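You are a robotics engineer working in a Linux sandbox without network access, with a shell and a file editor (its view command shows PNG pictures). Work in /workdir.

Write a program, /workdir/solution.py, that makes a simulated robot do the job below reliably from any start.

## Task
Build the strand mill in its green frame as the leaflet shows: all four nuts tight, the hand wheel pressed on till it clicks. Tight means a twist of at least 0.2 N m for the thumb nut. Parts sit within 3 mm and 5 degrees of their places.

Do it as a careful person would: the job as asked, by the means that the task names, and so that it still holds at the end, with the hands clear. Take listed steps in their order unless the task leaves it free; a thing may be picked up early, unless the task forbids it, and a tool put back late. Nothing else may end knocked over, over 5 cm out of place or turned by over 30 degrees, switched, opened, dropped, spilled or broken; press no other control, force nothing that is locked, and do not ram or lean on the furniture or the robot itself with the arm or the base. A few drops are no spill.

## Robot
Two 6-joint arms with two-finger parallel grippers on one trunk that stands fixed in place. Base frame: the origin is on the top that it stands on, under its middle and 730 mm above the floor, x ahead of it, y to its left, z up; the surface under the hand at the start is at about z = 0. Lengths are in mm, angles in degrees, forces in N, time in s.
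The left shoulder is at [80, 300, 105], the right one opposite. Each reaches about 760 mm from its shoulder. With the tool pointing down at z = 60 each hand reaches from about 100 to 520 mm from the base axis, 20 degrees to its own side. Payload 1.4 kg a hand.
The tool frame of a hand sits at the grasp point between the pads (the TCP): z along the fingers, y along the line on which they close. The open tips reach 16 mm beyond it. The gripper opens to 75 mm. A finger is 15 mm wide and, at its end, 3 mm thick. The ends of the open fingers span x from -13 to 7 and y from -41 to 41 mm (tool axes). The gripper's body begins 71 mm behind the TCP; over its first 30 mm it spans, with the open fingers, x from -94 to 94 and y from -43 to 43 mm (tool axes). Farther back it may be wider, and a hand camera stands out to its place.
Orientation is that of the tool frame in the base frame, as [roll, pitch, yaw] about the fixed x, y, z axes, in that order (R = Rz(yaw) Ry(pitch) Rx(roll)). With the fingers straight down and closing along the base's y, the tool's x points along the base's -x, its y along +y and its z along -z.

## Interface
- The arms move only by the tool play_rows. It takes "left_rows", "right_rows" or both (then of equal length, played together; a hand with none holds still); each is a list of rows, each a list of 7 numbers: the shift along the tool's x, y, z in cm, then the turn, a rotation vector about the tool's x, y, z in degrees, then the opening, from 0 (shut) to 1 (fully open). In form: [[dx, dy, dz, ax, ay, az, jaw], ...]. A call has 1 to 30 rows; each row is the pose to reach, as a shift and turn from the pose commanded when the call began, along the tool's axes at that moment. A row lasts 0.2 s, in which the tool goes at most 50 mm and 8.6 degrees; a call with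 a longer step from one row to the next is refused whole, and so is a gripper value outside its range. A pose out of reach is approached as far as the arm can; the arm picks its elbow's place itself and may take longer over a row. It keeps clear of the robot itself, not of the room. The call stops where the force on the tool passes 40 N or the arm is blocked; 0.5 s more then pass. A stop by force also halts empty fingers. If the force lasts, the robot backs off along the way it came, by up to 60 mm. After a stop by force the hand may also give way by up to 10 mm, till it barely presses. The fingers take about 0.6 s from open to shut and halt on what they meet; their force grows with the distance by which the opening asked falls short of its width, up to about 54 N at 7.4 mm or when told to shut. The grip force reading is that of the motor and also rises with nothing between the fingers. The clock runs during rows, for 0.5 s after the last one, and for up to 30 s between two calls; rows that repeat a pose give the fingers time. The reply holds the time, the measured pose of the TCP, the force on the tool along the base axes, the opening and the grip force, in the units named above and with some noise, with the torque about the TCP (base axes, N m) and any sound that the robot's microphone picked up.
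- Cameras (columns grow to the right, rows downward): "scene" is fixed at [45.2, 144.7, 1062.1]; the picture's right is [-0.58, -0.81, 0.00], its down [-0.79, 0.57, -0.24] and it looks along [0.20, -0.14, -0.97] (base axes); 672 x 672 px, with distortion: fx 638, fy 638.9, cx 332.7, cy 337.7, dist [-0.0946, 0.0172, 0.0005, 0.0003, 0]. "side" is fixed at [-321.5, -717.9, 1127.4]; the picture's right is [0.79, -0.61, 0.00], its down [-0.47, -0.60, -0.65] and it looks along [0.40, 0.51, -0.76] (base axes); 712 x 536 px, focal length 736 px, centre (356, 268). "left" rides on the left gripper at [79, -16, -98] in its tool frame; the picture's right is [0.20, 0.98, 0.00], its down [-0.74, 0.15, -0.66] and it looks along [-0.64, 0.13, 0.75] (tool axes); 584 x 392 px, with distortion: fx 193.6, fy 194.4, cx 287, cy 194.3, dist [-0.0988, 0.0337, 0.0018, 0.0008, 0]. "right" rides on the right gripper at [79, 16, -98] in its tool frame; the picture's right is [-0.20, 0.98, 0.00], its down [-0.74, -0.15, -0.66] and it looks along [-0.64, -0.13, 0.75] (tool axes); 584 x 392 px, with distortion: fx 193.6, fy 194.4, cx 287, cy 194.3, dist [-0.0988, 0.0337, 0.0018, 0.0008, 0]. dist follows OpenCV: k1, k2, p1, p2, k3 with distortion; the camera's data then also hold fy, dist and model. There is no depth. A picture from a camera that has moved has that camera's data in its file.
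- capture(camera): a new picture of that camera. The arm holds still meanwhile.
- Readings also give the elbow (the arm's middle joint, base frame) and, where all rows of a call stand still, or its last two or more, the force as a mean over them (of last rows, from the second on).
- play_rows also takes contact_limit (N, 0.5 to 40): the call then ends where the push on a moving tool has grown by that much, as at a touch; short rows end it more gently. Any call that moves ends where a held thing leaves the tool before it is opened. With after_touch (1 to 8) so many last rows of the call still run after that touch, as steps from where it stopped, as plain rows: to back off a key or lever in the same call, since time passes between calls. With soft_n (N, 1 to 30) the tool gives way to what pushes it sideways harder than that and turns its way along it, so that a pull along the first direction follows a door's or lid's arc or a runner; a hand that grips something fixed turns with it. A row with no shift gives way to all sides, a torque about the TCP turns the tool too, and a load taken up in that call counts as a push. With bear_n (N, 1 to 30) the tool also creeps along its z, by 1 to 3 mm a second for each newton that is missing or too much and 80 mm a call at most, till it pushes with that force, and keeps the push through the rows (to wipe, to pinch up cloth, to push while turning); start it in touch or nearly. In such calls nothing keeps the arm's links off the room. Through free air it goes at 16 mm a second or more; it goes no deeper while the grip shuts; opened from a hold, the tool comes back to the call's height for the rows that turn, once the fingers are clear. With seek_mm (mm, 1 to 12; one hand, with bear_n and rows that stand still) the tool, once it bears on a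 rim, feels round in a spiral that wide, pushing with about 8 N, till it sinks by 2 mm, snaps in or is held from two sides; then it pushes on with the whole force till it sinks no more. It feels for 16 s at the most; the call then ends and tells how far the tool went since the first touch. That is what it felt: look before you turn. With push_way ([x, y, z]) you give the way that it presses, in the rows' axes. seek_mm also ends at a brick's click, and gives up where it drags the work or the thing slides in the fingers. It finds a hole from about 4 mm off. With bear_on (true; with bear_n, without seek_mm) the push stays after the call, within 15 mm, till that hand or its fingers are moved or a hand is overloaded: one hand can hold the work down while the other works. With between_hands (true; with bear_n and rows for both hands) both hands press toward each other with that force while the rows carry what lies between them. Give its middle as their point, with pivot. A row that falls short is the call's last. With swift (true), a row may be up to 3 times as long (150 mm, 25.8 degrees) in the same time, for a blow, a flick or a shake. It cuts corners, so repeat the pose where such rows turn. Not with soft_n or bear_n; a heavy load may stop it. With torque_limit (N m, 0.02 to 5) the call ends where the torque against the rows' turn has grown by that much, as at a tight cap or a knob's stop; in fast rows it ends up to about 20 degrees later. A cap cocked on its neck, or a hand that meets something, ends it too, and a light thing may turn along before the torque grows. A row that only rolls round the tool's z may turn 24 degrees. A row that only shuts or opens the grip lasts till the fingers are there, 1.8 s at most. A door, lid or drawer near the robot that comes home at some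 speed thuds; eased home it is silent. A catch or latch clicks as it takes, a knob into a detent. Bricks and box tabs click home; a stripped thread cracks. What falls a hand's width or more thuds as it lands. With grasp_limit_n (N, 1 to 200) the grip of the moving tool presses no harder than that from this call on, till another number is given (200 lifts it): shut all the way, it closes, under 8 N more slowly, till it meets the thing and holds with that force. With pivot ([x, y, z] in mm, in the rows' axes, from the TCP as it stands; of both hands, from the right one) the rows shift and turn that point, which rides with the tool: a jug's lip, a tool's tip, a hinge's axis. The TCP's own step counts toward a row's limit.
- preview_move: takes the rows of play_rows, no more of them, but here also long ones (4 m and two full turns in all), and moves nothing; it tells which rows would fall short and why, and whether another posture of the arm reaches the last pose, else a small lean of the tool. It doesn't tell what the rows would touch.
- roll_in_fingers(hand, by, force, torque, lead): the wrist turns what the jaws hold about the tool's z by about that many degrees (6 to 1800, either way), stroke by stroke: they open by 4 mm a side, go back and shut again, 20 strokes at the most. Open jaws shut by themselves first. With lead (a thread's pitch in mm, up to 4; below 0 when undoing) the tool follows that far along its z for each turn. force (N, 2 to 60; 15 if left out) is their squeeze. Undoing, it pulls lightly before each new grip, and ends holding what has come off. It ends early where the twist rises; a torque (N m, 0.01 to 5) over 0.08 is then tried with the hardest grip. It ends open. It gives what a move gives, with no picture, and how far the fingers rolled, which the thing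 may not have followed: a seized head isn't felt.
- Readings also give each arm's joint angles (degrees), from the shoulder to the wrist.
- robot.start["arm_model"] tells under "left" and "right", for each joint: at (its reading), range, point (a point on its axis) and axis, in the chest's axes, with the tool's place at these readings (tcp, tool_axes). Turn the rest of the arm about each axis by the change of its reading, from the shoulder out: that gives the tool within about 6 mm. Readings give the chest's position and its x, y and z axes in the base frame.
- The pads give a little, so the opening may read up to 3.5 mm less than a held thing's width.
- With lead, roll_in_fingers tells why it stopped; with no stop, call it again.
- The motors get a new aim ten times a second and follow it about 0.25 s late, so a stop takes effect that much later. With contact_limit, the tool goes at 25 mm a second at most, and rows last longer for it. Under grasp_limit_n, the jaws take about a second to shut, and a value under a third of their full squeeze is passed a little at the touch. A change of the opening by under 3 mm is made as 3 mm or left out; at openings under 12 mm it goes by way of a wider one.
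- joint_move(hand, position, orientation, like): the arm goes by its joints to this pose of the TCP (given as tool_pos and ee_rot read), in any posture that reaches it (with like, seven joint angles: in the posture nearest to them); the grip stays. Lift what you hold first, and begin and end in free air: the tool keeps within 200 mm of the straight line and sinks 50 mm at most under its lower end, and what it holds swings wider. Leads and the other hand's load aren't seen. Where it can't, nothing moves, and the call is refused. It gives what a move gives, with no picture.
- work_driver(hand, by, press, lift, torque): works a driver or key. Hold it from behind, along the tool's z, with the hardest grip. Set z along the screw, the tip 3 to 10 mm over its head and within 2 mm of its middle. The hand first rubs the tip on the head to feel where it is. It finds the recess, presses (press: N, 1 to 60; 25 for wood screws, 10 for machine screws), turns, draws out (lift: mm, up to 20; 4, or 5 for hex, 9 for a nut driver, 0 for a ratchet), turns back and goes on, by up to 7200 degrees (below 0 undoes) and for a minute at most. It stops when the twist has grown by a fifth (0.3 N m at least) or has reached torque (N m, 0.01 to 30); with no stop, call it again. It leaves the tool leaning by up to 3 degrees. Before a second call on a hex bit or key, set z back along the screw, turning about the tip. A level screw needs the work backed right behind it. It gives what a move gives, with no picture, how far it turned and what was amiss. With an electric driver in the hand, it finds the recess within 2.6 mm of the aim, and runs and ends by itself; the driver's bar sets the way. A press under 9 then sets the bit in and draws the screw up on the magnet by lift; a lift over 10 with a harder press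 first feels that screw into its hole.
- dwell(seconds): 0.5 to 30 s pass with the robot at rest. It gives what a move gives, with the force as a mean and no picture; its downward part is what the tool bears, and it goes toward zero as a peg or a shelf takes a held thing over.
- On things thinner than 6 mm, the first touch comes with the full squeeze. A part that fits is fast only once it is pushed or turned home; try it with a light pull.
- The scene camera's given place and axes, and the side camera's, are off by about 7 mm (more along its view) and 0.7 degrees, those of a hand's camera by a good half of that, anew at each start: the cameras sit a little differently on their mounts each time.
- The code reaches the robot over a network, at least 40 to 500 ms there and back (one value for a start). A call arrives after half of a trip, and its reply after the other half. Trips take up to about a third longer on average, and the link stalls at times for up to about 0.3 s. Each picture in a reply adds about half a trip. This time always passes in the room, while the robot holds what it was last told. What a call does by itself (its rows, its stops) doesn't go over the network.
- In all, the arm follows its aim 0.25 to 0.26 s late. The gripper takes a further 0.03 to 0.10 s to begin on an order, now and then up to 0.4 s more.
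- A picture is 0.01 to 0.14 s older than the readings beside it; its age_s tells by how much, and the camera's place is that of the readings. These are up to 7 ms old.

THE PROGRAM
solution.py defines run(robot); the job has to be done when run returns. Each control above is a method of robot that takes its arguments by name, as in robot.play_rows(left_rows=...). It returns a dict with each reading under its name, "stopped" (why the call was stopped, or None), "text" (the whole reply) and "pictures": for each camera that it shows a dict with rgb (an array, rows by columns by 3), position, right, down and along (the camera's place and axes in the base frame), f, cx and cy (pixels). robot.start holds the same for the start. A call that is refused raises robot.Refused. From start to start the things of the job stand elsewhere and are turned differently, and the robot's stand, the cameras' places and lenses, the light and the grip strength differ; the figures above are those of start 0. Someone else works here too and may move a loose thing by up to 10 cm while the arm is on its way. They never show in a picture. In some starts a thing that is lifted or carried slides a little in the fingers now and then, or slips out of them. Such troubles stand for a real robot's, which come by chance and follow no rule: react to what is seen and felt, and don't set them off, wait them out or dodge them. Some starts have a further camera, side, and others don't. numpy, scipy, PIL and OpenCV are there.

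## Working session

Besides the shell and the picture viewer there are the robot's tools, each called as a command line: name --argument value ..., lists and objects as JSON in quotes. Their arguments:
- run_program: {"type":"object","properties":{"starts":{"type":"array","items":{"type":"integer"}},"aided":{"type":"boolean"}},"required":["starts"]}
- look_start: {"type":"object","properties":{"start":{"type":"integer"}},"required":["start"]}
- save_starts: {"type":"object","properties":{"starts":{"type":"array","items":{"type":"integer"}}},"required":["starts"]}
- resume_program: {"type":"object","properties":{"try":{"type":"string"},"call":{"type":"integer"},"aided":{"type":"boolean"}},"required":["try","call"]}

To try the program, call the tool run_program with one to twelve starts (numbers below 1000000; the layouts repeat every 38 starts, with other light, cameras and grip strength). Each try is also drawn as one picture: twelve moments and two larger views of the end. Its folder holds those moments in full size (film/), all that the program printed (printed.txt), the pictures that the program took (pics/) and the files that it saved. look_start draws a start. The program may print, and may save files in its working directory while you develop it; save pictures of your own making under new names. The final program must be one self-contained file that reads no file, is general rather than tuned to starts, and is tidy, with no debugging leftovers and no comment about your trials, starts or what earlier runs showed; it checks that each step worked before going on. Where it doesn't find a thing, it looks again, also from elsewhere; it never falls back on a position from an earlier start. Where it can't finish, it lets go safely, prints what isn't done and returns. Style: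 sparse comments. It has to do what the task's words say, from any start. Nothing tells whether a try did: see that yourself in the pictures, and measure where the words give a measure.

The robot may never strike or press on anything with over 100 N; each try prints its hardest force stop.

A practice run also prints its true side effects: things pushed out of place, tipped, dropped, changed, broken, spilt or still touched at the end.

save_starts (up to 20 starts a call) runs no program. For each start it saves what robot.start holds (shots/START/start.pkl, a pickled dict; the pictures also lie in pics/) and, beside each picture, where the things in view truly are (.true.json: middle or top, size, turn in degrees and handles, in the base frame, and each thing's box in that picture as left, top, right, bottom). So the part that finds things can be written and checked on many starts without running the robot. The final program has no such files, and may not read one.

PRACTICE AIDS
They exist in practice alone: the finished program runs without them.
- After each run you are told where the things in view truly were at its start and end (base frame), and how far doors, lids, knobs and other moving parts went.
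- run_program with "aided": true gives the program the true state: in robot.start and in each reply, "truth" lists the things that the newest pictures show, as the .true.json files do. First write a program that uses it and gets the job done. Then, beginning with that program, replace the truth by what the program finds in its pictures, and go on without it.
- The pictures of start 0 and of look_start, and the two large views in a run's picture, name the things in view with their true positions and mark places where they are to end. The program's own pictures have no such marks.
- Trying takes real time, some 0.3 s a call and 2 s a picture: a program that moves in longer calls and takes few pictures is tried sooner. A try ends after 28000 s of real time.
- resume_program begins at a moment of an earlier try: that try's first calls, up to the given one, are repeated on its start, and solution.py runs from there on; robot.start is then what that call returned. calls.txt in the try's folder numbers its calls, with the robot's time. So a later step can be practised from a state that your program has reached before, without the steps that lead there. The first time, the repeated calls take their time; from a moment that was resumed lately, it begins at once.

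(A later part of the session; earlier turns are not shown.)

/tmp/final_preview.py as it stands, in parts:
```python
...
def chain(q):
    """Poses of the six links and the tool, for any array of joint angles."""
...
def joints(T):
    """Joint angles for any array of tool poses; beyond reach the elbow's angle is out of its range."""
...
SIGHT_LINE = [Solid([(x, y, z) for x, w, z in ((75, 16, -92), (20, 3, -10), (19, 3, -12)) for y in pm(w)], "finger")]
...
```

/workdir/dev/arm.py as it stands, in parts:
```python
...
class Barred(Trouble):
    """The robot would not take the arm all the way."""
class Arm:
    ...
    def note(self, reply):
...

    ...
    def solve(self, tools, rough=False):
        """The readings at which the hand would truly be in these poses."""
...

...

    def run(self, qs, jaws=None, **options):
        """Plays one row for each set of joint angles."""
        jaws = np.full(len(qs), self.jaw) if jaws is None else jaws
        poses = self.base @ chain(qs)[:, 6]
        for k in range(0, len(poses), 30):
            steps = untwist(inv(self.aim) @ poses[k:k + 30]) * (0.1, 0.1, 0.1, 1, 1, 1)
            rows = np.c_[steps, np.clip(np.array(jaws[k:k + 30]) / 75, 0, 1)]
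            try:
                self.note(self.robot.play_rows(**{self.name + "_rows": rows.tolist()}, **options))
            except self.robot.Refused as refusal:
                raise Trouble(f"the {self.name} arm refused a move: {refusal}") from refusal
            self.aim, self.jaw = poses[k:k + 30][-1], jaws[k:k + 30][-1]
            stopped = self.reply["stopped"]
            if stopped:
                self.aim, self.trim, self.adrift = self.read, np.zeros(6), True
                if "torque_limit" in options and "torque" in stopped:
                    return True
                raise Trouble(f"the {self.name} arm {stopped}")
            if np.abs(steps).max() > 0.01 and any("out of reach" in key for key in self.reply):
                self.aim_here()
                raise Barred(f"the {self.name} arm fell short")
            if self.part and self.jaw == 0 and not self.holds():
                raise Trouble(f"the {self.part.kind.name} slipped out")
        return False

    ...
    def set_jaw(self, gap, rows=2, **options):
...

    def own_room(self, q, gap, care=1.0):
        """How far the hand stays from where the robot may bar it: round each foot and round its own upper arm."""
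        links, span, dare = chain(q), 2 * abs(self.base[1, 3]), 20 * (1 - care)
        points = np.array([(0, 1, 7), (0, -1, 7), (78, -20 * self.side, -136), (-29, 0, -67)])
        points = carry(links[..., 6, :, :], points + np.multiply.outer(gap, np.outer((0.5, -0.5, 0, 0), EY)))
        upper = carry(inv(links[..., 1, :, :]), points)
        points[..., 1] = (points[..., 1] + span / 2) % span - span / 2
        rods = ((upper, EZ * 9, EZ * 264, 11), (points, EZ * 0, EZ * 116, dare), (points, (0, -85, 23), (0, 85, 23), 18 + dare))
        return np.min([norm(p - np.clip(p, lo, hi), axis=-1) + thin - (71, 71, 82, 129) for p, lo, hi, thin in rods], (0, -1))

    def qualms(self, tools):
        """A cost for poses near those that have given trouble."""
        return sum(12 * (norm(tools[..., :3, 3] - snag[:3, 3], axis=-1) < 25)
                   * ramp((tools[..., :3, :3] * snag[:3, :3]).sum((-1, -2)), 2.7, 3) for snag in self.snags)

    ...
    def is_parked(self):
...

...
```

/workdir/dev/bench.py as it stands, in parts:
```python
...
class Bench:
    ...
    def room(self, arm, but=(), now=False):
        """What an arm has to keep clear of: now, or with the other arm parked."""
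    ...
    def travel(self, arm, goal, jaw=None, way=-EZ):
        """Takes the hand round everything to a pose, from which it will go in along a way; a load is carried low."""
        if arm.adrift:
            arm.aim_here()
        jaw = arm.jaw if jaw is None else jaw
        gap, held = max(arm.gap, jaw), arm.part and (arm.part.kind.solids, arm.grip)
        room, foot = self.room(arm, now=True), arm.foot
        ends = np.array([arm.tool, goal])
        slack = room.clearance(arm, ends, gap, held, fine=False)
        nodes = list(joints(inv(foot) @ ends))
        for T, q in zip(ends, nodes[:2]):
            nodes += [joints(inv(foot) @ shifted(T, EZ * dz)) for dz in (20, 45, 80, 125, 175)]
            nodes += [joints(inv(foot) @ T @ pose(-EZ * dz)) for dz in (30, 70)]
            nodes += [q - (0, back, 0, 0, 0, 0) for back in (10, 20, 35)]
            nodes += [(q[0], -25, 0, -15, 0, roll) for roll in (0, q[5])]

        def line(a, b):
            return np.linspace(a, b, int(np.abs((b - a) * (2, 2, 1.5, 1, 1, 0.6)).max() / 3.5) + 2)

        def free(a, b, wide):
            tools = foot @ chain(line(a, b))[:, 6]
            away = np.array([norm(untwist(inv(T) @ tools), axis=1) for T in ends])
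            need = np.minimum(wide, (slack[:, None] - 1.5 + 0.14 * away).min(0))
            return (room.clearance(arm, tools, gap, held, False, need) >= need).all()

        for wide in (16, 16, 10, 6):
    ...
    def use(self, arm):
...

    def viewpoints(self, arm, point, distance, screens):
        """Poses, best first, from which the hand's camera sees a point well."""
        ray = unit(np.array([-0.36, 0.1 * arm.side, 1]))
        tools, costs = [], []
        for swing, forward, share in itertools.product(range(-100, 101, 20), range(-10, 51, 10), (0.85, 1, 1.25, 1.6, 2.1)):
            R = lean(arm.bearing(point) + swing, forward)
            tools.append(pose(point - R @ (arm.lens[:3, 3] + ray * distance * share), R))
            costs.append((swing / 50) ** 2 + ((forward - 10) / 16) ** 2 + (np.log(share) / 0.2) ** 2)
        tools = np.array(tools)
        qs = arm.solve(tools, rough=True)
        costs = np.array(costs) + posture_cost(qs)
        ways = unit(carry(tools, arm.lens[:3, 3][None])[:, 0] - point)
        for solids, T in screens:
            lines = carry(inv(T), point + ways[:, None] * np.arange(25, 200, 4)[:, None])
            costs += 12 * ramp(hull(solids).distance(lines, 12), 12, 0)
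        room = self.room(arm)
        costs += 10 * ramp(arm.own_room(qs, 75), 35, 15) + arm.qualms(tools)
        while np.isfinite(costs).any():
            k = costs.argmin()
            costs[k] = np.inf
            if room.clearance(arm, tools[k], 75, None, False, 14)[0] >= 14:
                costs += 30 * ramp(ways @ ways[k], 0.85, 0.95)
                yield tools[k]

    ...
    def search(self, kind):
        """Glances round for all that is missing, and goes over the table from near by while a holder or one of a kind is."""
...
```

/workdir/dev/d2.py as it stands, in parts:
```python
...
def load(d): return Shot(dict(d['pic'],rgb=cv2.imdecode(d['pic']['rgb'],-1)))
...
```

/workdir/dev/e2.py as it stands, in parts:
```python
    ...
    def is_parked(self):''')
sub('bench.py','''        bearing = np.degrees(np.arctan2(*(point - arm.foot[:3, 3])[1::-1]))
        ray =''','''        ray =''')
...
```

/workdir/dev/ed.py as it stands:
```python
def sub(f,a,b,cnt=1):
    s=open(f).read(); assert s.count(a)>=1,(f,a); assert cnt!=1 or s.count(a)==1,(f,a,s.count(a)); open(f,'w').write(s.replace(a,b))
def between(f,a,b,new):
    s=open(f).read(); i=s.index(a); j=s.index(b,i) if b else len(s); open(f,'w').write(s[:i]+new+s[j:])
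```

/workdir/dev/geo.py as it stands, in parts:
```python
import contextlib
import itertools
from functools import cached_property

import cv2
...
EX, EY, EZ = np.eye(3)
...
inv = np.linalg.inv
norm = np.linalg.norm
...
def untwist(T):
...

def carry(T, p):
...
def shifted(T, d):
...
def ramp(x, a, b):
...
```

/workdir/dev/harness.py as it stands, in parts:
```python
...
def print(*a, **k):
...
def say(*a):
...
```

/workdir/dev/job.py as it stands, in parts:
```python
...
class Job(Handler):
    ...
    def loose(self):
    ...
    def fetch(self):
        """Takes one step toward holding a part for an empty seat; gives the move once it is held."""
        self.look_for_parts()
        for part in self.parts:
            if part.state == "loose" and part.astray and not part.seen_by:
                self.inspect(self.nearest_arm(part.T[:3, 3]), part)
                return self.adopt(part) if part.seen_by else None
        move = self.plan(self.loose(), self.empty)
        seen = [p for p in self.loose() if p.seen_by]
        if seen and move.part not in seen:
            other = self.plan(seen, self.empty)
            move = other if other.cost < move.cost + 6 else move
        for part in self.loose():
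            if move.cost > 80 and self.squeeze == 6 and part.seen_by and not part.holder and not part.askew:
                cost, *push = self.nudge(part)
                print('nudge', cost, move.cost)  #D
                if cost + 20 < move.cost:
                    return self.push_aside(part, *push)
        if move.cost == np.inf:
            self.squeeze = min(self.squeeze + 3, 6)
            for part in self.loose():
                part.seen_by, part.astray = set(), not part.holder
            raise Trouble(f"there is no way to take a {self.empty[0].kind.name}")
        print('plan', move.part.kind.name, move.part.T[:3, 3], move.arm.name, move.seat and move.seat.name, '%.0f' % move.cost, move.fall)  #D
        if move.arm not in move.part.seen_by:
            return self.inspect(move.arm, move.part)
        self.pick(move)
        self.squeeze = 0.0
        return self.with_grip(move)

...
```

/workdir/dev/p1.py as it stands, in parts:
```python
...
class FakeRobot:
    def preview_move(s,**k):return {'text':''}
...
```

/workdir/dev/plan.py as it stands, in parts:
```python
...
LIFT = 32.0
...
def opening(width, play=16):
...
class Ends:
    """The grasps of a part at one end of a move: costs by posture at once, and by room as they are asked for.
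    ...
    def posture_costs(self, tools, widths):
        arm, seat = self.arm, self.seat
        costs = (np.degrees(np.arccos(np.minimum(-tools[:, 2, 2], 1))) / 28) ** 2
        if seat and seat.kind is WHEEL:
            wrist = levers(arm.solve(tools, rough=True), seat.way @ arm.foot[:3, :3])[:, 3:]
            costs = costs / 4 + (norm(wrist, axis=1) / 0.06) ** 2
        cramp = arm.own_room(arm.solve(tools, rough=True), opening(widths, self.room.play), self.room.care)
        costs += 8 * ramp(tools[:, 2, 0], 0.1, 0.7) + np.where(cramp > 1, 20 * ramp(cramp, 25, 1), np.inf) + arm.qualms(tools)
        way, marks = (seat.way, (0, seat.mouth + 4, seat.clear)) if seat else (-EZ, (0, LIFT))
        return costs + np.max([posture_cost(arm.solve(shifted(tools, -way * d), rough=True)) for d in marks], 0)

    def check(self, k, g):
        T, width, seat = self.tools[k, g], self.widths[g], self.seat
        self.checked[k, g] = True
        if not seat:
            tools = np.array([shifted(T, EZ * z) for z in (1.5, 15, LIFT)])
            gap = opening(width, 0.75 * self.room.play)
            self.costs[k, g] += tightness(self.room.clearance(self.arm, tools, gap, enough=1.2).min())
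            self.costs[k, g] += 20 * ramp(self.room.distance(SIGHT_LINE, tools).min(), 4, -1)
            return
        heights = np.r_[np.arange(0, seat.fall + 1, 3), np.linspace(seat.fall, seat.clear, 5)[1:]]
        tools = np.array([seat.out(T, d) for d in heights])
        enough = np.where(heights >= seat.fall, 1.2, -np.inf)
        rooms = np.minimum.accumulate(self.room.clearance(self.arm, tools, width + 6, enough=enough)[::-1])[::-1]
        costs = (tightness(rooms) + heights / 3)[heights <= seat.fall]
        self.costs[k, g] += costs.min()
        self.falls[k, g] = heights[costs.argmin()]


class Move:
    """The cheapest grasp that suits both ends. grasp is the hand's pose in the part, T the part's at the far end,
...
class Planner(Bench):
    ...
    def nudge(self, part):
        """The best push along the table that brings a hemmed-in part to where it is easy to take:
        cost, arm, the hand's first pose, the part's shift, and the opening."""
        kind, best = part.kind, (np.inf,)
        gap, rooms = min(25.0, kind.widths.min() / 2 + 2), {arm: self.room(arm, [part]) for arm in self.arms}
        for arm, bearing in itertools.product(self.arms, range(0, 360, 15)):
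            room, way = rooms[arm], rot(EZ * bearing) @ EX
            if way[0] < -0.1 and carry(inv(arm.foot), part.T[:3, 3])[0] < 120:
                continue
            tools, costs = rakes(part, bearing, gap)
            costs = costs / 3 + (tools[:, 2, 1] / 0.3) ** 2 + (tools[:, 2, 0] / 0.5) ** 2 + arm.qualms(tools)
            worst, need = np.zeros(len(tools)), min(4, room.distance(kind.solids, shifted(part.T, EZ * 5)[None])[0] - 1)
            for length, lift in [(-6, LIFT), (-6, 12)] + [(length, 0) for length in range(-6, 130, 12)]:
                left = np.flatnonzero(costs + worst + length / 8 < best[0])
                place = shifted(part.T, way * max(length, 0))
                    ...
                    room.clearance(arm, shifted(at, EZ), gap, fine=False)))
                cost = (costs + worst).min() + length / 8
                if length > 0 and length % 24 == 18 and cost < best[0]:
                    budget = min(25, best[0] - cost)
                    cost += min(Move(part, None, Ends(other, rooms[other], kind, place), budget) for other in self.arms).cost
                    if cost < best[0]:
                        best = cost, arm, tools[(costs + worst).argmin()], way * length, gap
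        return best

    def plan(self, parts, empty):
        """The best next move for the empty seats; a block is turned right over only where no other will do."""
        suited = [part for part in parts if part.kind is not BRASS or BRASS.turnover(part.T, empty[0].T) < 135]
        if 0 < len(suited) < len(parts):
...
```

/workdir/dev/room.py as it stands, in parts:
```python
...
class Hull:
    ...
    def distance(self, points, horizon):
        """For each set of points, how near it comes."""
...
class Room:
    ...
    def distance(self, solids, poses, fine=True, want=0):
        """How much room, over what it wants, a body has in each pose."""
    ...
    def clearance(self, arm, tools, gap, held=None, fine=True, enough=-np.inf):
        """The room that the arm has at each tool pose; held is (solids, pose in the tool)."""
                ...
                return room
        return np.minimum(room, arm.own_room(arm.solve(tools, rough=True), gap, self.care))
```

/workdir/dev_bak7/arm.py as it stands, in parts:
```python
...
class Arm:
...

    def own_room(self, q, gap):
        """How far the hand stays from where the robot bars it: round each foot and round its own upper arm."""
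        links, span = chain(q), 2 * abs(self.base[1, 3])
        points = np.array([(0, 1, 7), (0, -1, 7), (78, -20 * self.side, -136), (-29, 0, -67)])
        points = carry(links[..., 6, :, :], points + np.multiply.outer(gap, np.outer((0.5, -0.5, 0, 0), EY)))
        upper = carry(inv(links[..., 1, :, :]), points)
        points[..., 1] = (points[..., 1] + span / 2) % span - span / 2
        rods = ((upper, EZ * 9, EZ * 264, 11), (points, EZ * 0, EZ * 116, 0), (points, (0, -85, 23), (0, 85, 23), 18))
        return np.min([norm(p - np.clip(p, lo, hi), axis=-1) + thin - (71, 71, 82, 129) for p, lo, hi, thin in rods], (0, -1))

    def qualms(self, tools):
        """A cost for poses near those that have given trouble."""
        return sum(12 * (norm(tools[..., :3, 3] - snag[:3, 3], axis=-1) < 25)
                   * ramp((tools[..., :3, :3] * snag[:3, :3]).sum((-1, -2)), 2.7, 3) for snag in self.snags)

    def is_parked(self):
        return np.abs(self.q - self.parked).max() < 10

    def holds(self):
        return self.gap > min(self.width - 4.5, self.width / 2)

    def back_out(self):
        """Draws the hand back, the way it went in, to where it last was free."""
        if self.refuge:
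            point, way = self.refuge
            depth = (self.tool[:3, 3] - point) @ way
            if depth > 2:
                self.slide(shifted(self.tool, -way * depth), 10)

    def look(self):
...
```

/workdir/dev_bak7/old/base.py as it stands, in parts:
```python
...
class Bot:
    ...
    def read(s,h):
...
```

View /workdir/m1.png

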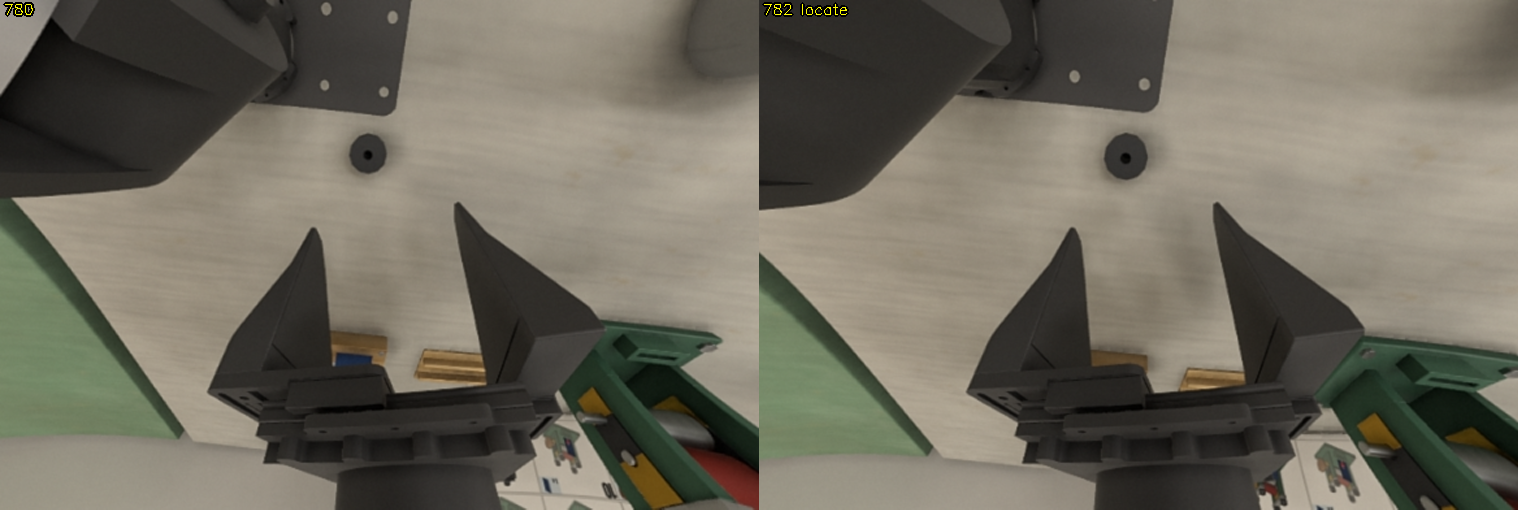

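```bash
cd /workdir/dev && python3 - <<'EOF'
import pickle,glob,re,collections
f=glob.glob('/workdir/runs/040*/prev.pkl')[0]
b,out=pickle.load(open(f,'rb'))
c=collections.Counter(re.sub(r'[\d.]+','N',o[3])[:400] for o in out)
for k,v in c.most_common(8):print(v,k,'\n')
print(out[3][3])
EOF
cat harness.py | head -80; grep -l preview ../runs/0*/calls.txt | head -3
```

```text
116 right hand would fall short: row N, N, N, N, N, N, N, N, N, N, N, N, N, N, N, N, N, N, N, N, N, N, N, N, N (row N: the arm would meet the robot's body; short by N mm and N degrees; no clear posture reaches the last pose from here) 

79 right hand would fall short: row N, N, N, N, N, N (row N: the arm would meet the robot's body; short by N mm and N degrees; no clear posture reaches the last pose from here) 

76 right hand would fall short: row N, N, N, N, N, N, N, N, N, N (row N: the arm would meet the robot's body; short by N mm and N degrees; no clear posture reaches the last pose from here) 

75 right hand would fall short: row N, N, N, N, N (row N: the arm would meet the robot's body; short by N mm and N degrees; no clear posture reaches the last pose from here) 

69 right hand would fall short: row N, N, N, N, N, N, N, N, N, N, N, N, N, N, N, N, N, N, N, N, N, N, N, N, N, N (row N: the arm would meet the robot's body; short by N mm and N degrees; no clear posture reaches the last pose from here) 

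66 right hand would fall short: row N, N, N, N, N, N, N, N (row N: the arm would meet the robot's body; short by N mm and N degrees; no clear posture reaches the last pose from here) 

66 right hand would fall short: row N, N, N, N, N, N, N, N, N, N, N (row N: the arm would meet the robot's body; short by N mm and N degrees; no clear posture reaches the last pose from here) 

64 right hand would fall short: row N, N, N, N, N, N, N (row N: the arm would meet the robot's body; short by N mm and N degrees; no clear posture reaches the last pose from here) 

right hand would fall short: row 10, 11, 12, 13, 14, 15, 16, 17, 18, 19, 20, 21, 22, 23, 24, 25, 26, 27, 28, 29, 30 (row 10: the arm would meet the robot's body; short by 26.0 mm and 0.0 degrees; another posture of the arm reaches the last pose)

# ================================================================ DEV HARNESS
import pickle, io, time, traceback, base64, zlib
np.set_printoptions(precision=2, suppress=True, linewidth=200)
LOG, NOTES = [], []
INJECT = []


def _named():
    out = {}
    for n, v in globals().items():
        if isinstance(v, (Kind, type)) and getattr(v, '__module__', None) == Kind.__module__ or n in ('FRAME', 'CRADLE', 'RACK', 'STAND', 'LEAFLET'):
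            out[n] = v
        if isinstance(v, Kind):
            out[n + '.solids'] = v.solids
    for k, h in enumerate(HOLDERS):
        out['H%d' % k] = h
    return out


def freeze(obj):
    names = {id(v): n for n, v in _named().items()}
    class P(pickle.Pickler):
        def persistent_id(s, o):
            if isinstance(o, Logged): return 'robot'
            if isinstance(o, Shot) and o is not getattr(obj, 'overhead', None): return 'none'
            if isinstance(o, Shot): return ('shot', cv2.imencode('.jpg', np.uint8(np.clip(o.rgb * 128, 0, 255)), [cv2.IMWRITE_JPEG_QUALITY, 93])[1], np.packbits(o.hidden), {k: v for k, v in o.__dict__.items() if k in ('T', 'focal', 'centre', 'dist', 'size')})
            return names.get(id(o))
    f = io.BytesIO(); P(f).dump(obj); return zlib.compress(f.getvalue(), 1)


def thaw(data, robot=None):
    names = _named(); names['robot'] = robot; names['none'] = None
    class U(pickle.Unpickler):
        def persistent_load(s, n):
            if isinstance(n, str): return names[n]
            o = Shot.__new__(Shot); o.__dict__.update(n[3]); o.rgb = np.float32(cv2.imdecode(n[1], -1)) / 128
            o.hidden = np.unpackbits(n[2])[:o.rgb[..., 0].size].reshape(o.rgb.shape[:2]) > 0
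            return o
    return U(io.BytesIO(zlib.decompress(data) if data[:1] == b'x' else data)).load()


class Logged:
    def __init__(s, robot, first=0):
        s.r, s.start, s.Refused, s.n = robot, robot.start, robot.Refused, first
        LOG.append((first, 'start', {}, s.slim(robot.start)))

    def slim(s, r):
        r = dict(r)
        r['pictures'] = {c: dict(p, rgb=cv2.imencode('.png', np.asarray(p['rgb']))[1]) for c, p in r['pictures'].items()}
        return r

    def inject(s, k):
        key = [a for a in k if a.endswith('_rows')][0]
        rows = np.array(k[key])
        if rows[-1, 6] > 0 or 'torque_limit' in k or np.abs(rows[:, :6]).max() < 0.8: return
        if INJECT[0] >= len(rows):
            INJECT[0] -= len(rows); return
        at = INJECT.pop(0); keep = INJECT[:]; INJECT.clear()
        gap = [l[3] for l in LOG if key[:-5] + '_finger_gap' in l[3]][-1][key[:-5] + '_finger_gap']
        rows = np.vstack([rows, [rows[-1]] * 3])[:min(at + 3, 27)]; at = len(rows) - 3
        rows[at:, 6] = min(1, (gap + 9) / 75)
        rows = np.vstack([rows, [rows[-1]] * 3])
        s.play_rows(**{key: rows.tolist()})
        r = s.play_rows(**{key: [[0] * 7] * 3})
        say('injected slip', s.n, 'gap', r[key[:-5] + '_finger_gap'], r[key[:-5] + '_tool_pos'])
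        INJECT[:] = keep
        return dict(r, stopped='injected: the held thing left the tool')

    def __getattr__(s, name):
        def call(**k):
            if name == 'play_rows' and INJECT:
                r = s.inject(k)
                if r: return r
            s.n += 1
            r = getattr(s.r, name)(**k)
            LOG.append((s.n, name, k, s.slim(r)))
            if r.get('stopped'): (print if 'torque_limit' in k else say)('!stopped', s.n, r['stopped'][:100])
            if r.get('heard'): say('!sound', s.n, r['heard'])
            return r
../runs/012_start0/calls.txt
../runs/013_start0/calls.txt
../runs/013_start5/calls.txt
```

```bash
cd /workdir/dev && python3 - <<'EOF'
import pickle,glob,re,collections
f=glob.glob('/workdir/runs/040*/prev.pkl')[0]
b,out=pickle.load(open(f,'rb'))
c=collections.Counter(re.sub(r'(N, )+','',re.sub(r'[\d.]+','N',o[3]))[:400] for o in out)
for k,v in c.most_common(12):print(v,k)
gaps=0
for o in out:
    m=re.search(r'row ([\d, ]+) \(',o[3])
    if m:
        r=list(map(int,m.group(1).split(',')))
        gaps+= r[-1]!=30 or len(r)!=31-r[0]
print(gaps)
EOF
python3 - <<'EOF'
exec(open('/workdir/dev/lib.py').read())
R=Run(13,5)
n=0
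for m,(nm,k,x) in R.log.items():
    if nm=='preview_move':
        print(m,{a:b for a,b in x.items() if a!='pictures'});n+=1
        if n>2:break
EOF
sed -n 80,140p harness.py; cat lib.py
```

```text
1145 right hand would fall short: row N (row N: the arm would meet the robot's body; short by N mm and N degrees; no clear posture reaches the last pose from here)
81 right hand would fall short: row N (row N: the arm would meet the robot's body; short by N mm and N degrees; no clear posture reaches the last pose from here; it does with the tool turned by [-N] degrees about the base axes)
77 right hand would fall short: row N (row N: the arm would meet the robot's body; short by N mm and N degrees; no clear posture reaches the last pose from here; it does with the tool turned by [N] degrees about the base axes)
47 right hand would fall short: row N (row N: the arm would meet the robot's body; short by N mm and N degrees; no clear posture reaches the last pose from here; it does with the tool turned by [--N] degrees about the base axes)
25 every row is in reach
16 right hand would fall short: row N (row N: joint N at its end (N is at the shoulder); short by N mm and N degrees; no clear posture reaches the last pose from here)
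7 right hand would fall short: row N (row N: the arm would meet the robot's body; short by N mm and N degrees; no clear posture reaches the last pose from here; it does with the tool turned by [---N] degrees about the base axes)
2 right hand would fall short: row N (row N: the arm would meet the robot's body; short by N mm and N degrees; another posture of the arm reaches the last pose)
30
23 {'stopped': None, 'text': 'every row is in reach', 'every row is in reach': '', 'truth': [{'name': 'brass bearing block', 'centre': [162.0, 188.0, 13.0], 'size': [19.0, 29.0, 26.0], 'yaw': -76.0, 'tilt': 0, 'foot_top_z': [0.0, 26.0]}, {'name': 'black spacer block', 'centre': [429.0, -55.0, 16.0], 'size': [19.0, 29.0, 31.0], 'yaw': 8.0, 'tilt': 0, 'foot_top_z': [0.0, 31.0]}, {'name': 'brass bearing block', 'centre': [410.0, 230.0, 13.0], 'size': [19.0, 29.0, 26.0], 'yaw': -71.0, 'tilt': 180, 'foot_top_z': [0.0, 26.0]}, {'name': 'brass bearing block', 'centre': [393.0, 320.0, 13.0], 'size': [19.0, 29.0, 26.0], 'yaw': 120.0, 'tilt': 0, 'foot_top_z': [0.0, 26.0]}, {'name': 'black spacer block', 'centre': [214.0, 34.0, 16.0], 'size': [19.0, 29.0, 31.0], 'yaw': -168.0, 'tilt': 0, 'foot_top_z': [0.0, 31.0]}, {'name': 'brass bearing block', 'centre': [263.0, 269.0, 13.0], 'size': [19.0, 29.0, 26.0], 'yaw': -128.0, 'tilt': 180, 'foot_top_z': [0.0, 26.0]}, {'name': 'steel roller', 'centre': [253.0, 384.0, 25.0], 'size': [30.0, 30.0, 135.0], 'yaw': 0.0, 'tilt': 90, 'foot_top_z': [7.0, 43.0]}, {'name': 'red rubber roller', 'centre': [317.0, 395.0, 25.0], 'size': [30.0, 30.0, 114.0], 'yaw': 0.0, 'tilt': 90, 'foot_top_z': [7.0, 43.0]}, {'name': 'clamp bar', 'centre': [365.0, -96.0, 18.0], 'size': [18.0, 76.0, 8.0], 'yaw': -90.0, 'tilt': 0, 'foot_top_z': [14.0, 22.0]}, {'name': 'clamp bar', 'centre':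 [365.0, -154.0, 18.0], 'size': [18.0, 76.0, 8.0], 'yaw': -90.0, 'tilt': 0, 'foot_top_z': [14.0, 22.0]}, {'name': 'blue strand guide', 'centre': [335.0, -260.0, 46.0], 'size': [40.0, 6.0, 82.0], 'yaw': -90.0, 'tilt': 0, 'foot_top_z': [5.0, 87.0]}, {'name': 'thumb nut', 'centre': [451.0, -208.0, 8.0], 'size': [26.0, 26.0, 16.0], 'yaw': -44.0, 'tilt': 0, 'foot_top_z': [0.0, 16.0]}, {'name': 'thumb nut', 'centre': [298.0, -348.0, 8.0], 'size': [26.0, 26.0, 16.0], 'yaw': 6.0, 'tilt': 0, 'foot_top_z': [0.0, 16.0]}, {'name': 'thumb nut', 'centre': [259.0, -227.0, 8.0], 'size': [26.0, 26.0, 16.0], 'yaw': 45.0, 'tilt': 0, 'foot_top_z': [0.0, 16.0]}, {'name': 'thumb nut', 'centre': [185.0, 92.0, 8.0], 'size': [26.0, 26.0, 16.0], 'yaw': -119.0, 'tilt': 0, 'foot_top_z': [0.0, 16.0]}, {'name': 'wooden hand wheel', 'centre': [248.0, -71.0, 16.0], 'size': [54.0, 54.0, 32.0], 'yaw': 91.0, 'tilt': 0, 'foot_top_z': [0.0, 32.0]}]}
27 {'stopped': None, 'text': 'every row is in reach', 'every row is in reach': '', 'truth': [{'name': 'brass bearing block', 'centre': [162.0, 188.0, 13.0], 'size': [19.0, 29.0, 26.0], 'yaw': -76.0, 'tilt': 0, 'foot_top_z': [0.0, 26.0]}, {'name': 'black spacer block', 'centre': [429.0, -55.0, 16.0], 'size': [19.0, 29.0, 31.0], 'yaw': 8.0, 'tilt': 0, 'foot_top_z': [0.0, 31.0]}, {'name': 'brass bearing block', 'centre': [410.0, 230.0, 13.0], 'size': [19.0, 29.0, 26.0], 'yaw': -71.0, 'tilt': 180, 'foot_top_z': [0.0, 26.0]}, {'name': 'brass bearing block', 'centre': [393.0, 320.0, 13.0], 'size': [19.0, 29.0, 26.0], 'yaw': 120.0, 'tilt': 0, 'foot_top_z': [0.0, 26.0]}, {'name': 'black spacer block', 'centre': [214.0, 34.0, 16.0], 'size': [19.0, 29.0, 31.0], 'yaw': -168.0, 'tilt': 0, 'foot_top_z': [0.0, 31.0]}, {'name': 'brass bearing block', 'centre': [263.0, 269.0, 13.0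], 'size': [19.0, 29.0, 26.0], 'yaw': -128.0, 'tilt': 180, 'foot_top_z': [0.0, 26.0]}, {'name': 'steel roller', 'centre': [253.0, 384.0, 25.0], 'size': [30.0, 30.0, 135.0], 'yaw': 0.0, 'tilt': 90, 'foot_top_z': [7.0, 43.0]}, {'name': 'red rubber roller', 'centre': [317.0, 395.0, 25.0], 'size': [30.0, 30.0, 114.0], 'yaw': 0.0, 'tilt': 90, 'foot_top_z': [7.0, 43.0]}, {'name': 'clamp bar', 'centre': [365.0, -96.0, 18.0], 'size': [18.0, 76.0, 8.0], 'yaw': -90.0, 'tilt': 0, 'foot_top_z': [14.0, 22.0]}, {'name': 'clamp bar', 'centre': [365.0, -154.0, 18.0], 'size': [18.0, 76.0, 8.0], 'yaw': -90.0, 'tilt': 0, 'foot_top_z': [14.0, 22.0]}, {'name': 'blue strand guide', 'centre': [335.0, -260.0, 46.0], 'size': [40.0, 6.0, 82.0], 'yaw': -90.0, 'tilt': 0, 'foot_top_z': [5.0, 87.0]}, {'name': 'thumb nut', 'centre': [451.0, -208.0, 8.0], 'size': [26.0, 26.0, 16.0], 'yaw': -44.0, 'tilt': 0, 'foot_top_z': [0.0, 16.0]}, {'name': 'thumb nut', 'centre': [298.0, -348.0, 8.0], 'size': [26.0, 26.0, 16.0], 'yaw': 6.0, 'tilt': 0, 'foot_top_z': [0.0, 16.0]}, {'name': 'thumb nut', 'centre': [259.0, -227.0, 8.0], 'size': [26.0, 26.0, 16.0], 'yaw': 45.0, 'tilt': 0, 'foot_top_z': [0.0, 16.0]}, {'name': 'thumb nut', 'centre': [185.0, 92.0, 8.0], 'size': [26.0, 26.0, 16.0], 'yaw': -119.0, 'tilt': 0, 'foot_top_z': [0.0, 16.0]}, {'name': 'wooden hand wheel', 'centre': [248.0, -71.0, 16.0], 'size': [54.0, 54.0, 32.0], 'yaw': 91.0, 'tilt': 0, 'foot_top_z': [0.0, 32.0]}]}
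62 {'stopped': None, 'text': 'every row is in reach', 'every row is in reach': '', 'truth': [{'name': 'brass bearing block', 'centre': [162.0, 188.0, 13.0], 'size': [19.0, 29.0, 26.0], 'yaw': -76.0, 'tilt': 0, 'foot_top_z': [0.0, 26.0]}, {'name': 'black spacer block', 'centre': [429.0, -55.0, 16.0], 'size': [19.0, 29.0, 31.0], 'yaw': 8.0, 'tilt': 0, 'foot_top_z': [0.0, 31.0]}, {'name': 'brass bearing block', 'centre': [410.0, 230.0, 13.0], 'size': [19.0, 29.0, 26.0], 'yaw': -71.0, 'tilt': 180, 'foot_top_z': [0.0, 26.0]}, {'name': 'brass bearing block', 'centre': [335.0, 105.0, 58.0], 'size': [19.0, 29.0, 26.0], 'yaw': 90.0, 'tilt': 0, 'foot_top_z': [45.0, 71.0]}, {'name': 'black spacer block', 'centre': [214.0, 34.0, 16.0], 'size': [19.0, 29.0, 31.0], 'yaw': -168.0, 'tilt': 0, 'foot_top_z': [0.0, 31.0]}, {'name': 'brass bearing block', 'centre': [263.0, 269.0, 13.0], 'size': [19.0, 29.0, 26.0], 'yaw': -128.0, 'tilt': 180, 'foot_top_z': [0.0, 26.0]}, {'name': 'steel roller', 'centre': [253.0, 384.0, 25.0], 'size': [30.0, 30.0, 135.0], 'yaw': 0.0, 'tilt': 90, 'foot_top_z': [7.0, 43.0]}, {'name': 'red rubber roller', 'centre': [317.0, 395.0, 25.0], 'size': [30.0, 30.0, 114.0], 'yaw': 0.0, 'tilt': 90, 'foot_top_z': [7.0, 43.0]}, {'name': 'clamp bar', 'centre': [365.0, -96.0, 18.0], 'size': [18.0, 76.0, 8.0], 'yaw': -90.0, 'tilt': 0, 'foot_top_z': [14.0, 22.0]}, {'name': 'clamp bar', 'centre': [365.0, -154.0, 18.0], 'size': [18.0, 76.0, 8.0], 'yaw': -90.0, 'tilt': 0, 'foot_top_z': [14.0, 22.0]}, {'name': 'blue strand guide', 'centre': [335.0, -260.0, 46.0], 'size': [40.0, 6.0, 82.0], 'yaw': -90.0, 'tilt': 0, 'foot_top_z': [5.0, 87.0]}, {'name': 'thumb nut', 'centre': [451.0, -208.0, 8.0], 'size': [26.0, 26.0, 16.0], 'yaw': -44.0, 'tilt': 0, 'foot_top_z': [0.0, 16.0]}, {'name':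 'thumb nut', 'centre': [298.0, -348.0, 8.0], 'size': [26.0, 26.0, 16.0], 'yaw': 6.0, 'tilt': 0, 'foot_top_z': [0.0, 16.0]}, {'name': 'thumb nut', 'centre': [259.0, -227.0, 8.0], 'size': [26.0, 26.0, 16.0], 'yaw': 45.0, 'tilt': 0, 'foot_top_z': [0.0, 16.0]}, {'name': 'thumb nut', 'centre': [185.0, 92.0, 8.0], 'size': [26.0, 26.0, 16.0], 'yaw': -119.0, 'tilt': 0, 'foot_top_z': [0.0, 16.0]}, {'name': 'wooden hand wheel', 'centre': [248.0, -71.0, 16.0], 'size': [54.0, 54.0, 32.0], 'yaw': 91.0, 'tilt': 0, 'foot_top_z': [0.0, 32.0]}]}
            return r
        return call


CHECK = {}


def mark(job, tag):
    CHECK[job.robot.n] = tag, freeze(job)
    print('#', job.robot.n, tag, 't=%.0f' % max(a.reply['time_s'] for a in job.arms))


def NOTE(tag, shot, fit):
    o = fit.outline
    if len(o.points) and hasattr(o, 'trust'):
        NOTES.append((getattr(shot, 'n', LOG[-1][0]), tag, shot.pixels(carry(fit.T, o.points)).astype(np.float32), o.trust.astype(np.float16), o.miss(shot, fit.T).astype(np.float16), fit.T))


def TRUE(job, arm, name, near, shoot=True):
    """true pose of the named thing nearest to a mill point, in mill axes"""
    if shoot: arm.look()
    ts = LOG[-1][3].get('truth') or []
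    for r in [LOG[-1][3]] + [l[3] for l in LOG]:
        for t in r.get('truth') or []:
            if 'frame' in t['name']: job.__dict__.setdefault('_frame', t)
    best = None
    F = job.__dict__.get('_F')
    if F is None: return None
    for t in ts:
        if name in t['name']:
            p = carry(inv(F), t['centre'])
            if best is None or norm(p - near) < norm(best[0] - near): best = p, t['yaw'], t['tilt'], {k: v for k, v in t.items() if k not in ('name', 'centre', 'size', 'yaw', 'tilt', 'foot_top_z', 'box')}
    return best


_run = globals().get('run')


_print = print
OUT = io.StringIO()


def print(*a, **k):
    _print(*a, **k, file=OUT if QUIET else None)


QUIET = False


def say(*a):
    print('>>', *a)
    if QUIET: _print(*a)


def run(robot):
    global QUIET
    QUIET = True
    t0 = time.process_time()
    robot = Logged(robot, RESUME[0] if RESUME else 0)
    try:
        if RESUME:
for _f in ['geo','see','parts','chain','room','find','arm','bench','plan','job','harness','dbg']:
    exec(compile(open(f'/workdir/dev/{_f}.py').read(),_f,'exec'))
```

```bash
cd /workdir/dev && head -20 geo.py && cat dbg.py | head -60 && cat > e3.py <<'EOF'
from ed import *
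between('arm.py','    def own_room(','    def qualms(','''    def own_room(self, q, gap):
        """How far the hand stays from where the robot may bar it, and from where it is sure to: round each foot and
        round its own upper arm."""
        links, span = chain(q), 2 * abs(self.base[1, 3])
        points = np.array([(0, 1, 7), (0, -1, 7), (78, -20 * self.side, -136), (-29, 0, -67)])
        points = carry(links[..., 6, :, :], points + np.multiply.outer(gap, np.outer((0.5, -0.5, 0, 0), EY)))
        upper = carry(inv(links[..., 1, :, :]), points)
        points[..., 1] = (points[..., 1] + span / 2) % span - span / 2
        rods = ((upper, EZ * 9, EZ * 264, 11), (points, EZ * 0, EZ * 116, 0), (points, (0, -85, 23), (0, 85, 23), 18))
        arm, *feet = [(norm(p - np.clip(p, lo, hi), axis=-1) + thin - (71, 71, 82, 129)).min(-1) for p, lo, hi, thin in rods]
        return [np.minimum(arm, np.minimum(*feet) + doubt) for doubt in (0, 22)]

    def allows(self, tools, gap, spare=0):
        """Whether the robot would take the hand through these poses, or so far beside them; it is asked if they are cramped."""
        if self.own_room(self.solve(tools, rough=True), gap)[0].min() > 25:
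            return True
        ways = (EX, EY, -EX, -EY) if spare else (EX,)
        tools = np.array([shifted(T, spare * way) for T in tools for way in ways])
        qs = self.solve(tools[::-1 - len(tools) // 23][::-1])
        lead = np.linspace(joints(inv(self.base) @ self.aim), qs[0], 9)[1:] - np.outer(np.sin(np.arange(1, 9) / 2.9), (0, 25, 0, 0, 0, 0))
        try:
            text = self.robot.preview_move(**self.rows(self.base @ chain(np.vstack([lead, qs]))[:, 6], gap))["text"]
        except self.robot.Refused:
            say('preview refused', traceback.format_exc()[-150:])  #D
            return True
        short = re.search(r"fall short: row ([\\d, ]+)", text)
        return not short or int(short[1].split(",")[-1]) <= len(lead)

''')
sub('arm.py','''    def run(self, qs, jaws=None, **options):''','''    def rows(self, poses, jaws):
        steps = untwist(inv(self.aim) @ poses) * (0.1, 0.1, 0.1, 1, 1, 1)
        return {self.name + "_rows": np.c_[steps, np.clip(np.broadcast_to(jaws, len(steps)) / 75, 0, 1)].tolist()}

    def run(self, qs, jaws=None, **options):''')
sub('arm.py','''            steps = untwist(inv(self.aim) @ poses[k:k + 30]) * (0.1, 0.1, 0.1, 1, 1, 1)
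            rows = np.c_[steps, np.clip(np.array(jaws[k:k + 30]) / 75, 0, 1)]
            try:
                self.note(self.robot.play_rows(**{self.name + "_rows": rows.tolist()}, **options))
''','''            moves = np.abs(untwist(inv(self.aim) @ poses[k:k + 30])).max() > 0.05
            try:
                self.note(self.robot.play_rows(**self.rows(poses[k:k + 30], jaws[k:k + 30]), **options))
''')
sub('arm.py','if np.abs(steps).max() > 0.01 and any(','if moves and any(')
sub('room.py','arm.own_room(arm.solve(tools, rough=True), gap, self.care))','arm.own_room(arm.solve(tools, rough=True), gap)[1])')
sub('plan.py','''        cramp = arm.own_room(arm.solve(tools, rough=True), opening(widths, self.room.play), self.room.care)
        costs += 8 * ramp(tools[:, 2, 0], 0.1, 0.7) + np.where(cramp > 1, 20 * ramp(cramp, 25, 1), np.inf) + arm.qualms(tools)
''','''        safe, sure = arm.own_room(arm.solve(tools, rough=True), opening(widths, self.room.play))
        costs += 8 * ramp(tools[:, 2, 0], 0.1, 0.7) + np.where(sure > 1, 30 * ramp(safe, 25, -20), np.inf) + arm.qualms(tools)
''')
sub('plan.py','''            tools = np.array([shifted(T, EZ * z) for z in (1.5, 15, LIFT)])''','''            tools = np.array([shifted(T, EZ * z) for z in (LIFT, 15, 1.5)])''')
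sub('plan.py','''            self.costs[k, g] += 20 * ramp(self.room.distance(SIGHT_LINE, tools).min(), 4, -1)
''','''            self.costs[k, g] += 20 * ramp(self.room.distance(SIGHT_LINE, tools).min(), 4, -1)
            if self.costs[k, g] < np.inf and not self.arm.allows(tools, gap, 1 + 2 * self.room.care):
                self.costs[k, g] = np.inf
''')
sub('plan.py','''                cost = (costs + worst).min() + length / 8
                if length > 0 and length % 24 == 18 and cost < best[0]:
                    budget = min(25, best[0] - cost)
                    cost += min(Move(part, None, Ends(other, rooms[other], kind, place), budget) for other in self.arms).cost
                    if cost < best[0]:
                        best = cost, arm, tools[(costs + worst).argmin()], way * length, gap
''','''                cost = (costs + worst).min() + length / 8
                if length > 0 and length % 24 == 18 and cost < best[0]:
                    budget = min(25, best[0] - cost)
                    later = min(Move(part, None, Ends(other, rooms[other], kind, place), budget) for other in self.arms).cost
                    while (costs + worst).min() + length / 8 + later < best[0]:
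                        k = (costs + worst).argmin()
                        if arm.allows(np.array([shifted(tools[k], d) for d in (EZ * LIFT, EZ * 15, EZ, way * 20)]), gap, 2):
                            best = costs[k] + worst[k] + length / 8 + later, arm, tools[k], way * length, gap
                        else:
                            costs[k] = np.inf
''')
sub('bench.py','''            return (room.clearance(arm, tools, gap, held, False, need) >= need).all()
''','''            return (room.clearance(arm, tools, gap, held, False, need) >= need).all() and arm.allows(tools[1:], gap)
''')
sub('bench.py','''        costs += 10 * ramp(arm.own_room(qs, 75), 35, 15) + arm.qualms(tools)
''','''        safe = arm.own_room(qs, 75)[0]
        costs += np.where(safe > 14, 10 * ramp(safe, 35, 15), np.inf) + arm.qualms(tools)
''')
sub('bench.py','''        jaw = arm.jaw if jaw is None else jaw
        gap, held = max(arm.gap, jaw), arm.part and (arm.part.kind.solids, arm.grip)
''','''        jaw = arm.jaw if jaw is None else jaw
        if jaw < arm.jaw and arm.own_room(arm.solve(goal), arm.gap)[0] < 25:
            arm.set_jaw(jaw, 3)
        gap, held = max(arm.gap, jaw), arm.part and (arm.part.kind.solids, arm.grip)
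        if not arm.allows(goal[None], gap):
            raise Barred(f"the {arm.name} arm may not go there")
''')
sub('job.py','''        move = self.plan(self.loose(), self.empty)
        seen =''','''        move = self.plan(self.loose(), self.empty)
        if move.cost > 80 and not all(arm.is_parked() for arm in self.arms):
            self.use(None)
            move = self.plan(self.loose(), self.empty)
        seen =''')
sub('geo.py','import itertools\n','import itertools\nimport re\n')
EOF
python3 e3.py; python3 build.py x1.py 41 139 782
```

```text
import contextlib
import itertools
from functools import cached_property

import cv2
import numpy as np
from scipy.sparse.csgraph import dijkstra
from scipy.spatial import ConvexHull
from scipy.spatial.transform import Rotation

# ---------------------------------------------------------------- poses (mm, degrees)

EX, EY, EZ = np.eye(3)
DOWN = np.diag([-1.0, 1.0, -1.0])
inv = np.linalg.inv
norm = np.linalg.norm


def rot(v):
    return Rotation.from_rotvec(v, degrees=True).as_matrix()
import pickle,glob,json,sys,time
from mont import mont,label
np.set_printoptions(precision=2,suppress=True,linewidth=200)
class Run:
    def __init__(s,run,st=''):
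        s.dir=sorted(glob.glob(f'/workdir/runs/{int(run):03d}_start{st}' if st!='' else f'/workdir/runs/{int(run):03d}_*')+glob.glob(f'/workdir/runs/{int(run):03d}_start{st}_*'))[0]
        log,s.notes,s.check=pickle.load(open(s.dir+'/log.pkl','rb'))
        s.log={n:(name,k,r) for n,name,k,r in log}
    def pic(s,n,cam=None):
        ps=s.log[n][2]['pictures'];p=ps[cam] if cam else list(ps.values())[0]
        return dict(p,rgb=cv2.imdecode(p['rgb'],cv2.IMREAD_UNCHANGED))
    def pics(s,a=1,b=1e9): return [n for n,(name,k,r) in s.log.items() if r['pictures'] and a<=n<=b]
    def job(s,n): return thaw(s.check[n][1])
    def draw(s,n,sc=1,crop=None,tags=None,centre=None,dots=True):
        im=cv2.resize(s.pic(n)['rgb'][...,::-1],None,fx=sc,fy=sc,interpolation=cv2.INTER_CUBIC);allp=[];names=[]
        last={}
        for m,tag,uv,tr,ms,T in s.notes:
            if m==n and (tags is None or any(t in tag for t in tags)): last[tag]=uv,tr,ms
        for tag,(uv,tr,ms) in last.items():
            if 'frame' not in tag or len(last)==1: allp.append(uv)
            names.append(tag)
            for p,t,m in zip((uv+.5)*sc-.5,tr,ms):
                col=(255,0,0) if t<.03 else (0,0,255) if abs(m)>1 else (0,255,255)
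                if dots:cv2.circle(im,tuple(int(x) for x in p*16),9,col,-1,cv2.LINE_AA,4)
        if crop:
            w,h=(crop,crop) if np.isscalar(crop) else crop
            if centre is not None:c=np.array(centre)*sc
            elif allp:p=np.vstack(allp);c=(p.min(0)+p.max(0))/2*sc
            else:c=np.array(im.shape[1::-1])/2
            x=int(np.clip(c[0]-w//2,0,max(0,im.shape[1]-w)));y=int(np.clip(c[1]-h//2,0,max(0,im.shape[0]-h)))
            im=im[y:y+h,x:x+w]
        return label(im,f'{n} '+','.join(names))
def readT(r,h):
    return pose(r[h+'_tool_pos'],Rotation.from_euler('xyz',r[h+'_ee_rot'],degrees=True).as_matrix())
def draw(shot,raw,items,sc=2,crop=None,tag=''):
    im=cv2.resize(raw[...,::-1],None,fx=sc,fy=sc,interpolation=cv2.INTER_CUBIC)
    allp=[]
    for o,T in items:
        uv=shot.pixels(carry(T,o.points));allp.append(uv)
        tr=getattr(o,'trust',np.ones(len(uv)));ms=o.miss(shot,T) if hasattr(o,'found') else 0*tr
        for p,t,m in zip((uv+.5)*sc-.5,tr,ms):
            col=(255,0,0) if t<.03 else (0,0,255) if abs(m)>1 else (0,255,255)
            cv2.circle(im,tuple(int(x) for x in p*16),10,col,-1,cv2.LINE_AA,4)
    if crop:
        p=np.vstack(allp);c=((p.min(0)+p.max(0))/2*sc).astype(int) if len(p) else shot.size*sc//2
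        x=int(np.clip(c[0]-crop//2,0,max(0,im.shape[1]-crop)));y=int(np.clip(c[1]-crop//2,0,max(0,im.shape[0]-crop)))
        im=im[y:y+crop,x:x+crop]
    return label(im,tag)
resume at done
2498 lines
```

resume_program --try "runs/041_start139" --call 782 --aided true

```text
start 139: the program ran to its end; ended at 2317 s after 216 calls; force stops 0; side effects: none; picture: runs/042_start139/film.png
truly, at the start (base frame, mm): brass bearing block middle [218.0, 230.0, 13.0], turned 91.0 degrees; black spacer block middle [392.0, 310.0, 16.0], turned 59.0 degrees; brass bearing block middle [382.0, 243.0, 13.0], turned -111.0 degrees; brass bearing block middle [494.0, 355.0, 13.0], turned 31.0 degrees; black spacer block middle [197.0, 174.0, 16.0], turned -4.0 degrees; brass bearing block middle [269.0, 298.0, 13.0], turned -73.0 degrees; steel roller middle [253.0, 434.0, 25.0], turned 0.0 degrees; red rubber roller middle [317.0, 445.0, 25.0], turned 0.0 degrees; clamp bar middle [365.0, -46.0, 18.0], turned -90.0 degrees; clamp bar middle [365.0, -104.0, 18.0], turned -90.0 degrees; blue strand guide middle [335.0, -210.0, 46.0], turned -90.0 degrees; thumb nut middle [409.0, 143.0, 8.0], turned 43.0 degrees; thumb nut middle [458.0, -182.0, 8.0], turned -117.0 degrees; thumb nut middle [121.0, 126.0, 8.0], turned -97.0 degrees; thumb nut middle [119.0, -216.0, 8.0], turned 158.0 degrees; wooden hand wheel middle [423.0, -305.0, 16.0], turned 149.0 degrees
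truly, at the end (base frame, mm): black spacer block middle [335.0, 65.0, 87.0], turned 90.0 degrees; brass bearing block middle [335.0, 65.0, 115.0], turned -90.0 degrees; brass bearing block middle [335.0, 155.0, 58.0], turned 90.0 degrees; black spacer block middle [335.0, 155.0, 87.0], turned 90.0 degrees; brass bearing block middle [335.0, 155.0, 115.0], turned -90.0 degrees; steel roller middle [335.0, 98.0, 71.0], turned 0.0 degrees; red rubber roller middle [335.0, 110.0, 102.0], turned 180.0 degrees; clamp bar middle [335.0, 155.0, 132.0], turned -90.0 degrees; clamp bar middle [335.0, 65.0, 132.0], turned -90.0 degrees; blue strand guide middle [332.0, -210.0, 46.0], turned -90.0 degrees; thumb nut middle [361.0, 155.0, 144.0], turned 66.0 degrees; thumb nut middle [361.0, 65.0, 144.0], turned 178.0 degrees; thumb nut middle [309.0, 155.0, 144.0], turned -138.0 degrees; thumb nut middle [119.0, -216.0, 8.0], turned 158.0 degrees; wooden hand wheel middle [423.0, -305.0, 16.0], turned 149.0 degrees; striped woven band middle [225.0, -835.0, 12.0], turned -90.0 degrees
TROUBLE 798 there is no way to take a thumb nut
TROUBLE 818 there is no way to take a thumb nut
TROUBLE 838 there is no way to take a thumb nut
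TROUBLE 858 there is no way to take a thumb nut
TROUBLE 878 there is no way to take a thumb nut
TROUBLE 898 there is no way to take a thumb nut
TROUBLE 918 there is no way to take a thumb nut
TROUBLE 938 there is no way to take a thumb nut
TROUBLE 958 there is no way to take a thumb nut
TROUBLE 978 there is no way to take a thumb nut
TROUBLE 998 there is no way to take a thumb nut
GAVE UP there is no way to take a thumb nut
done 13 of 16
calls 998 cpu 562
```

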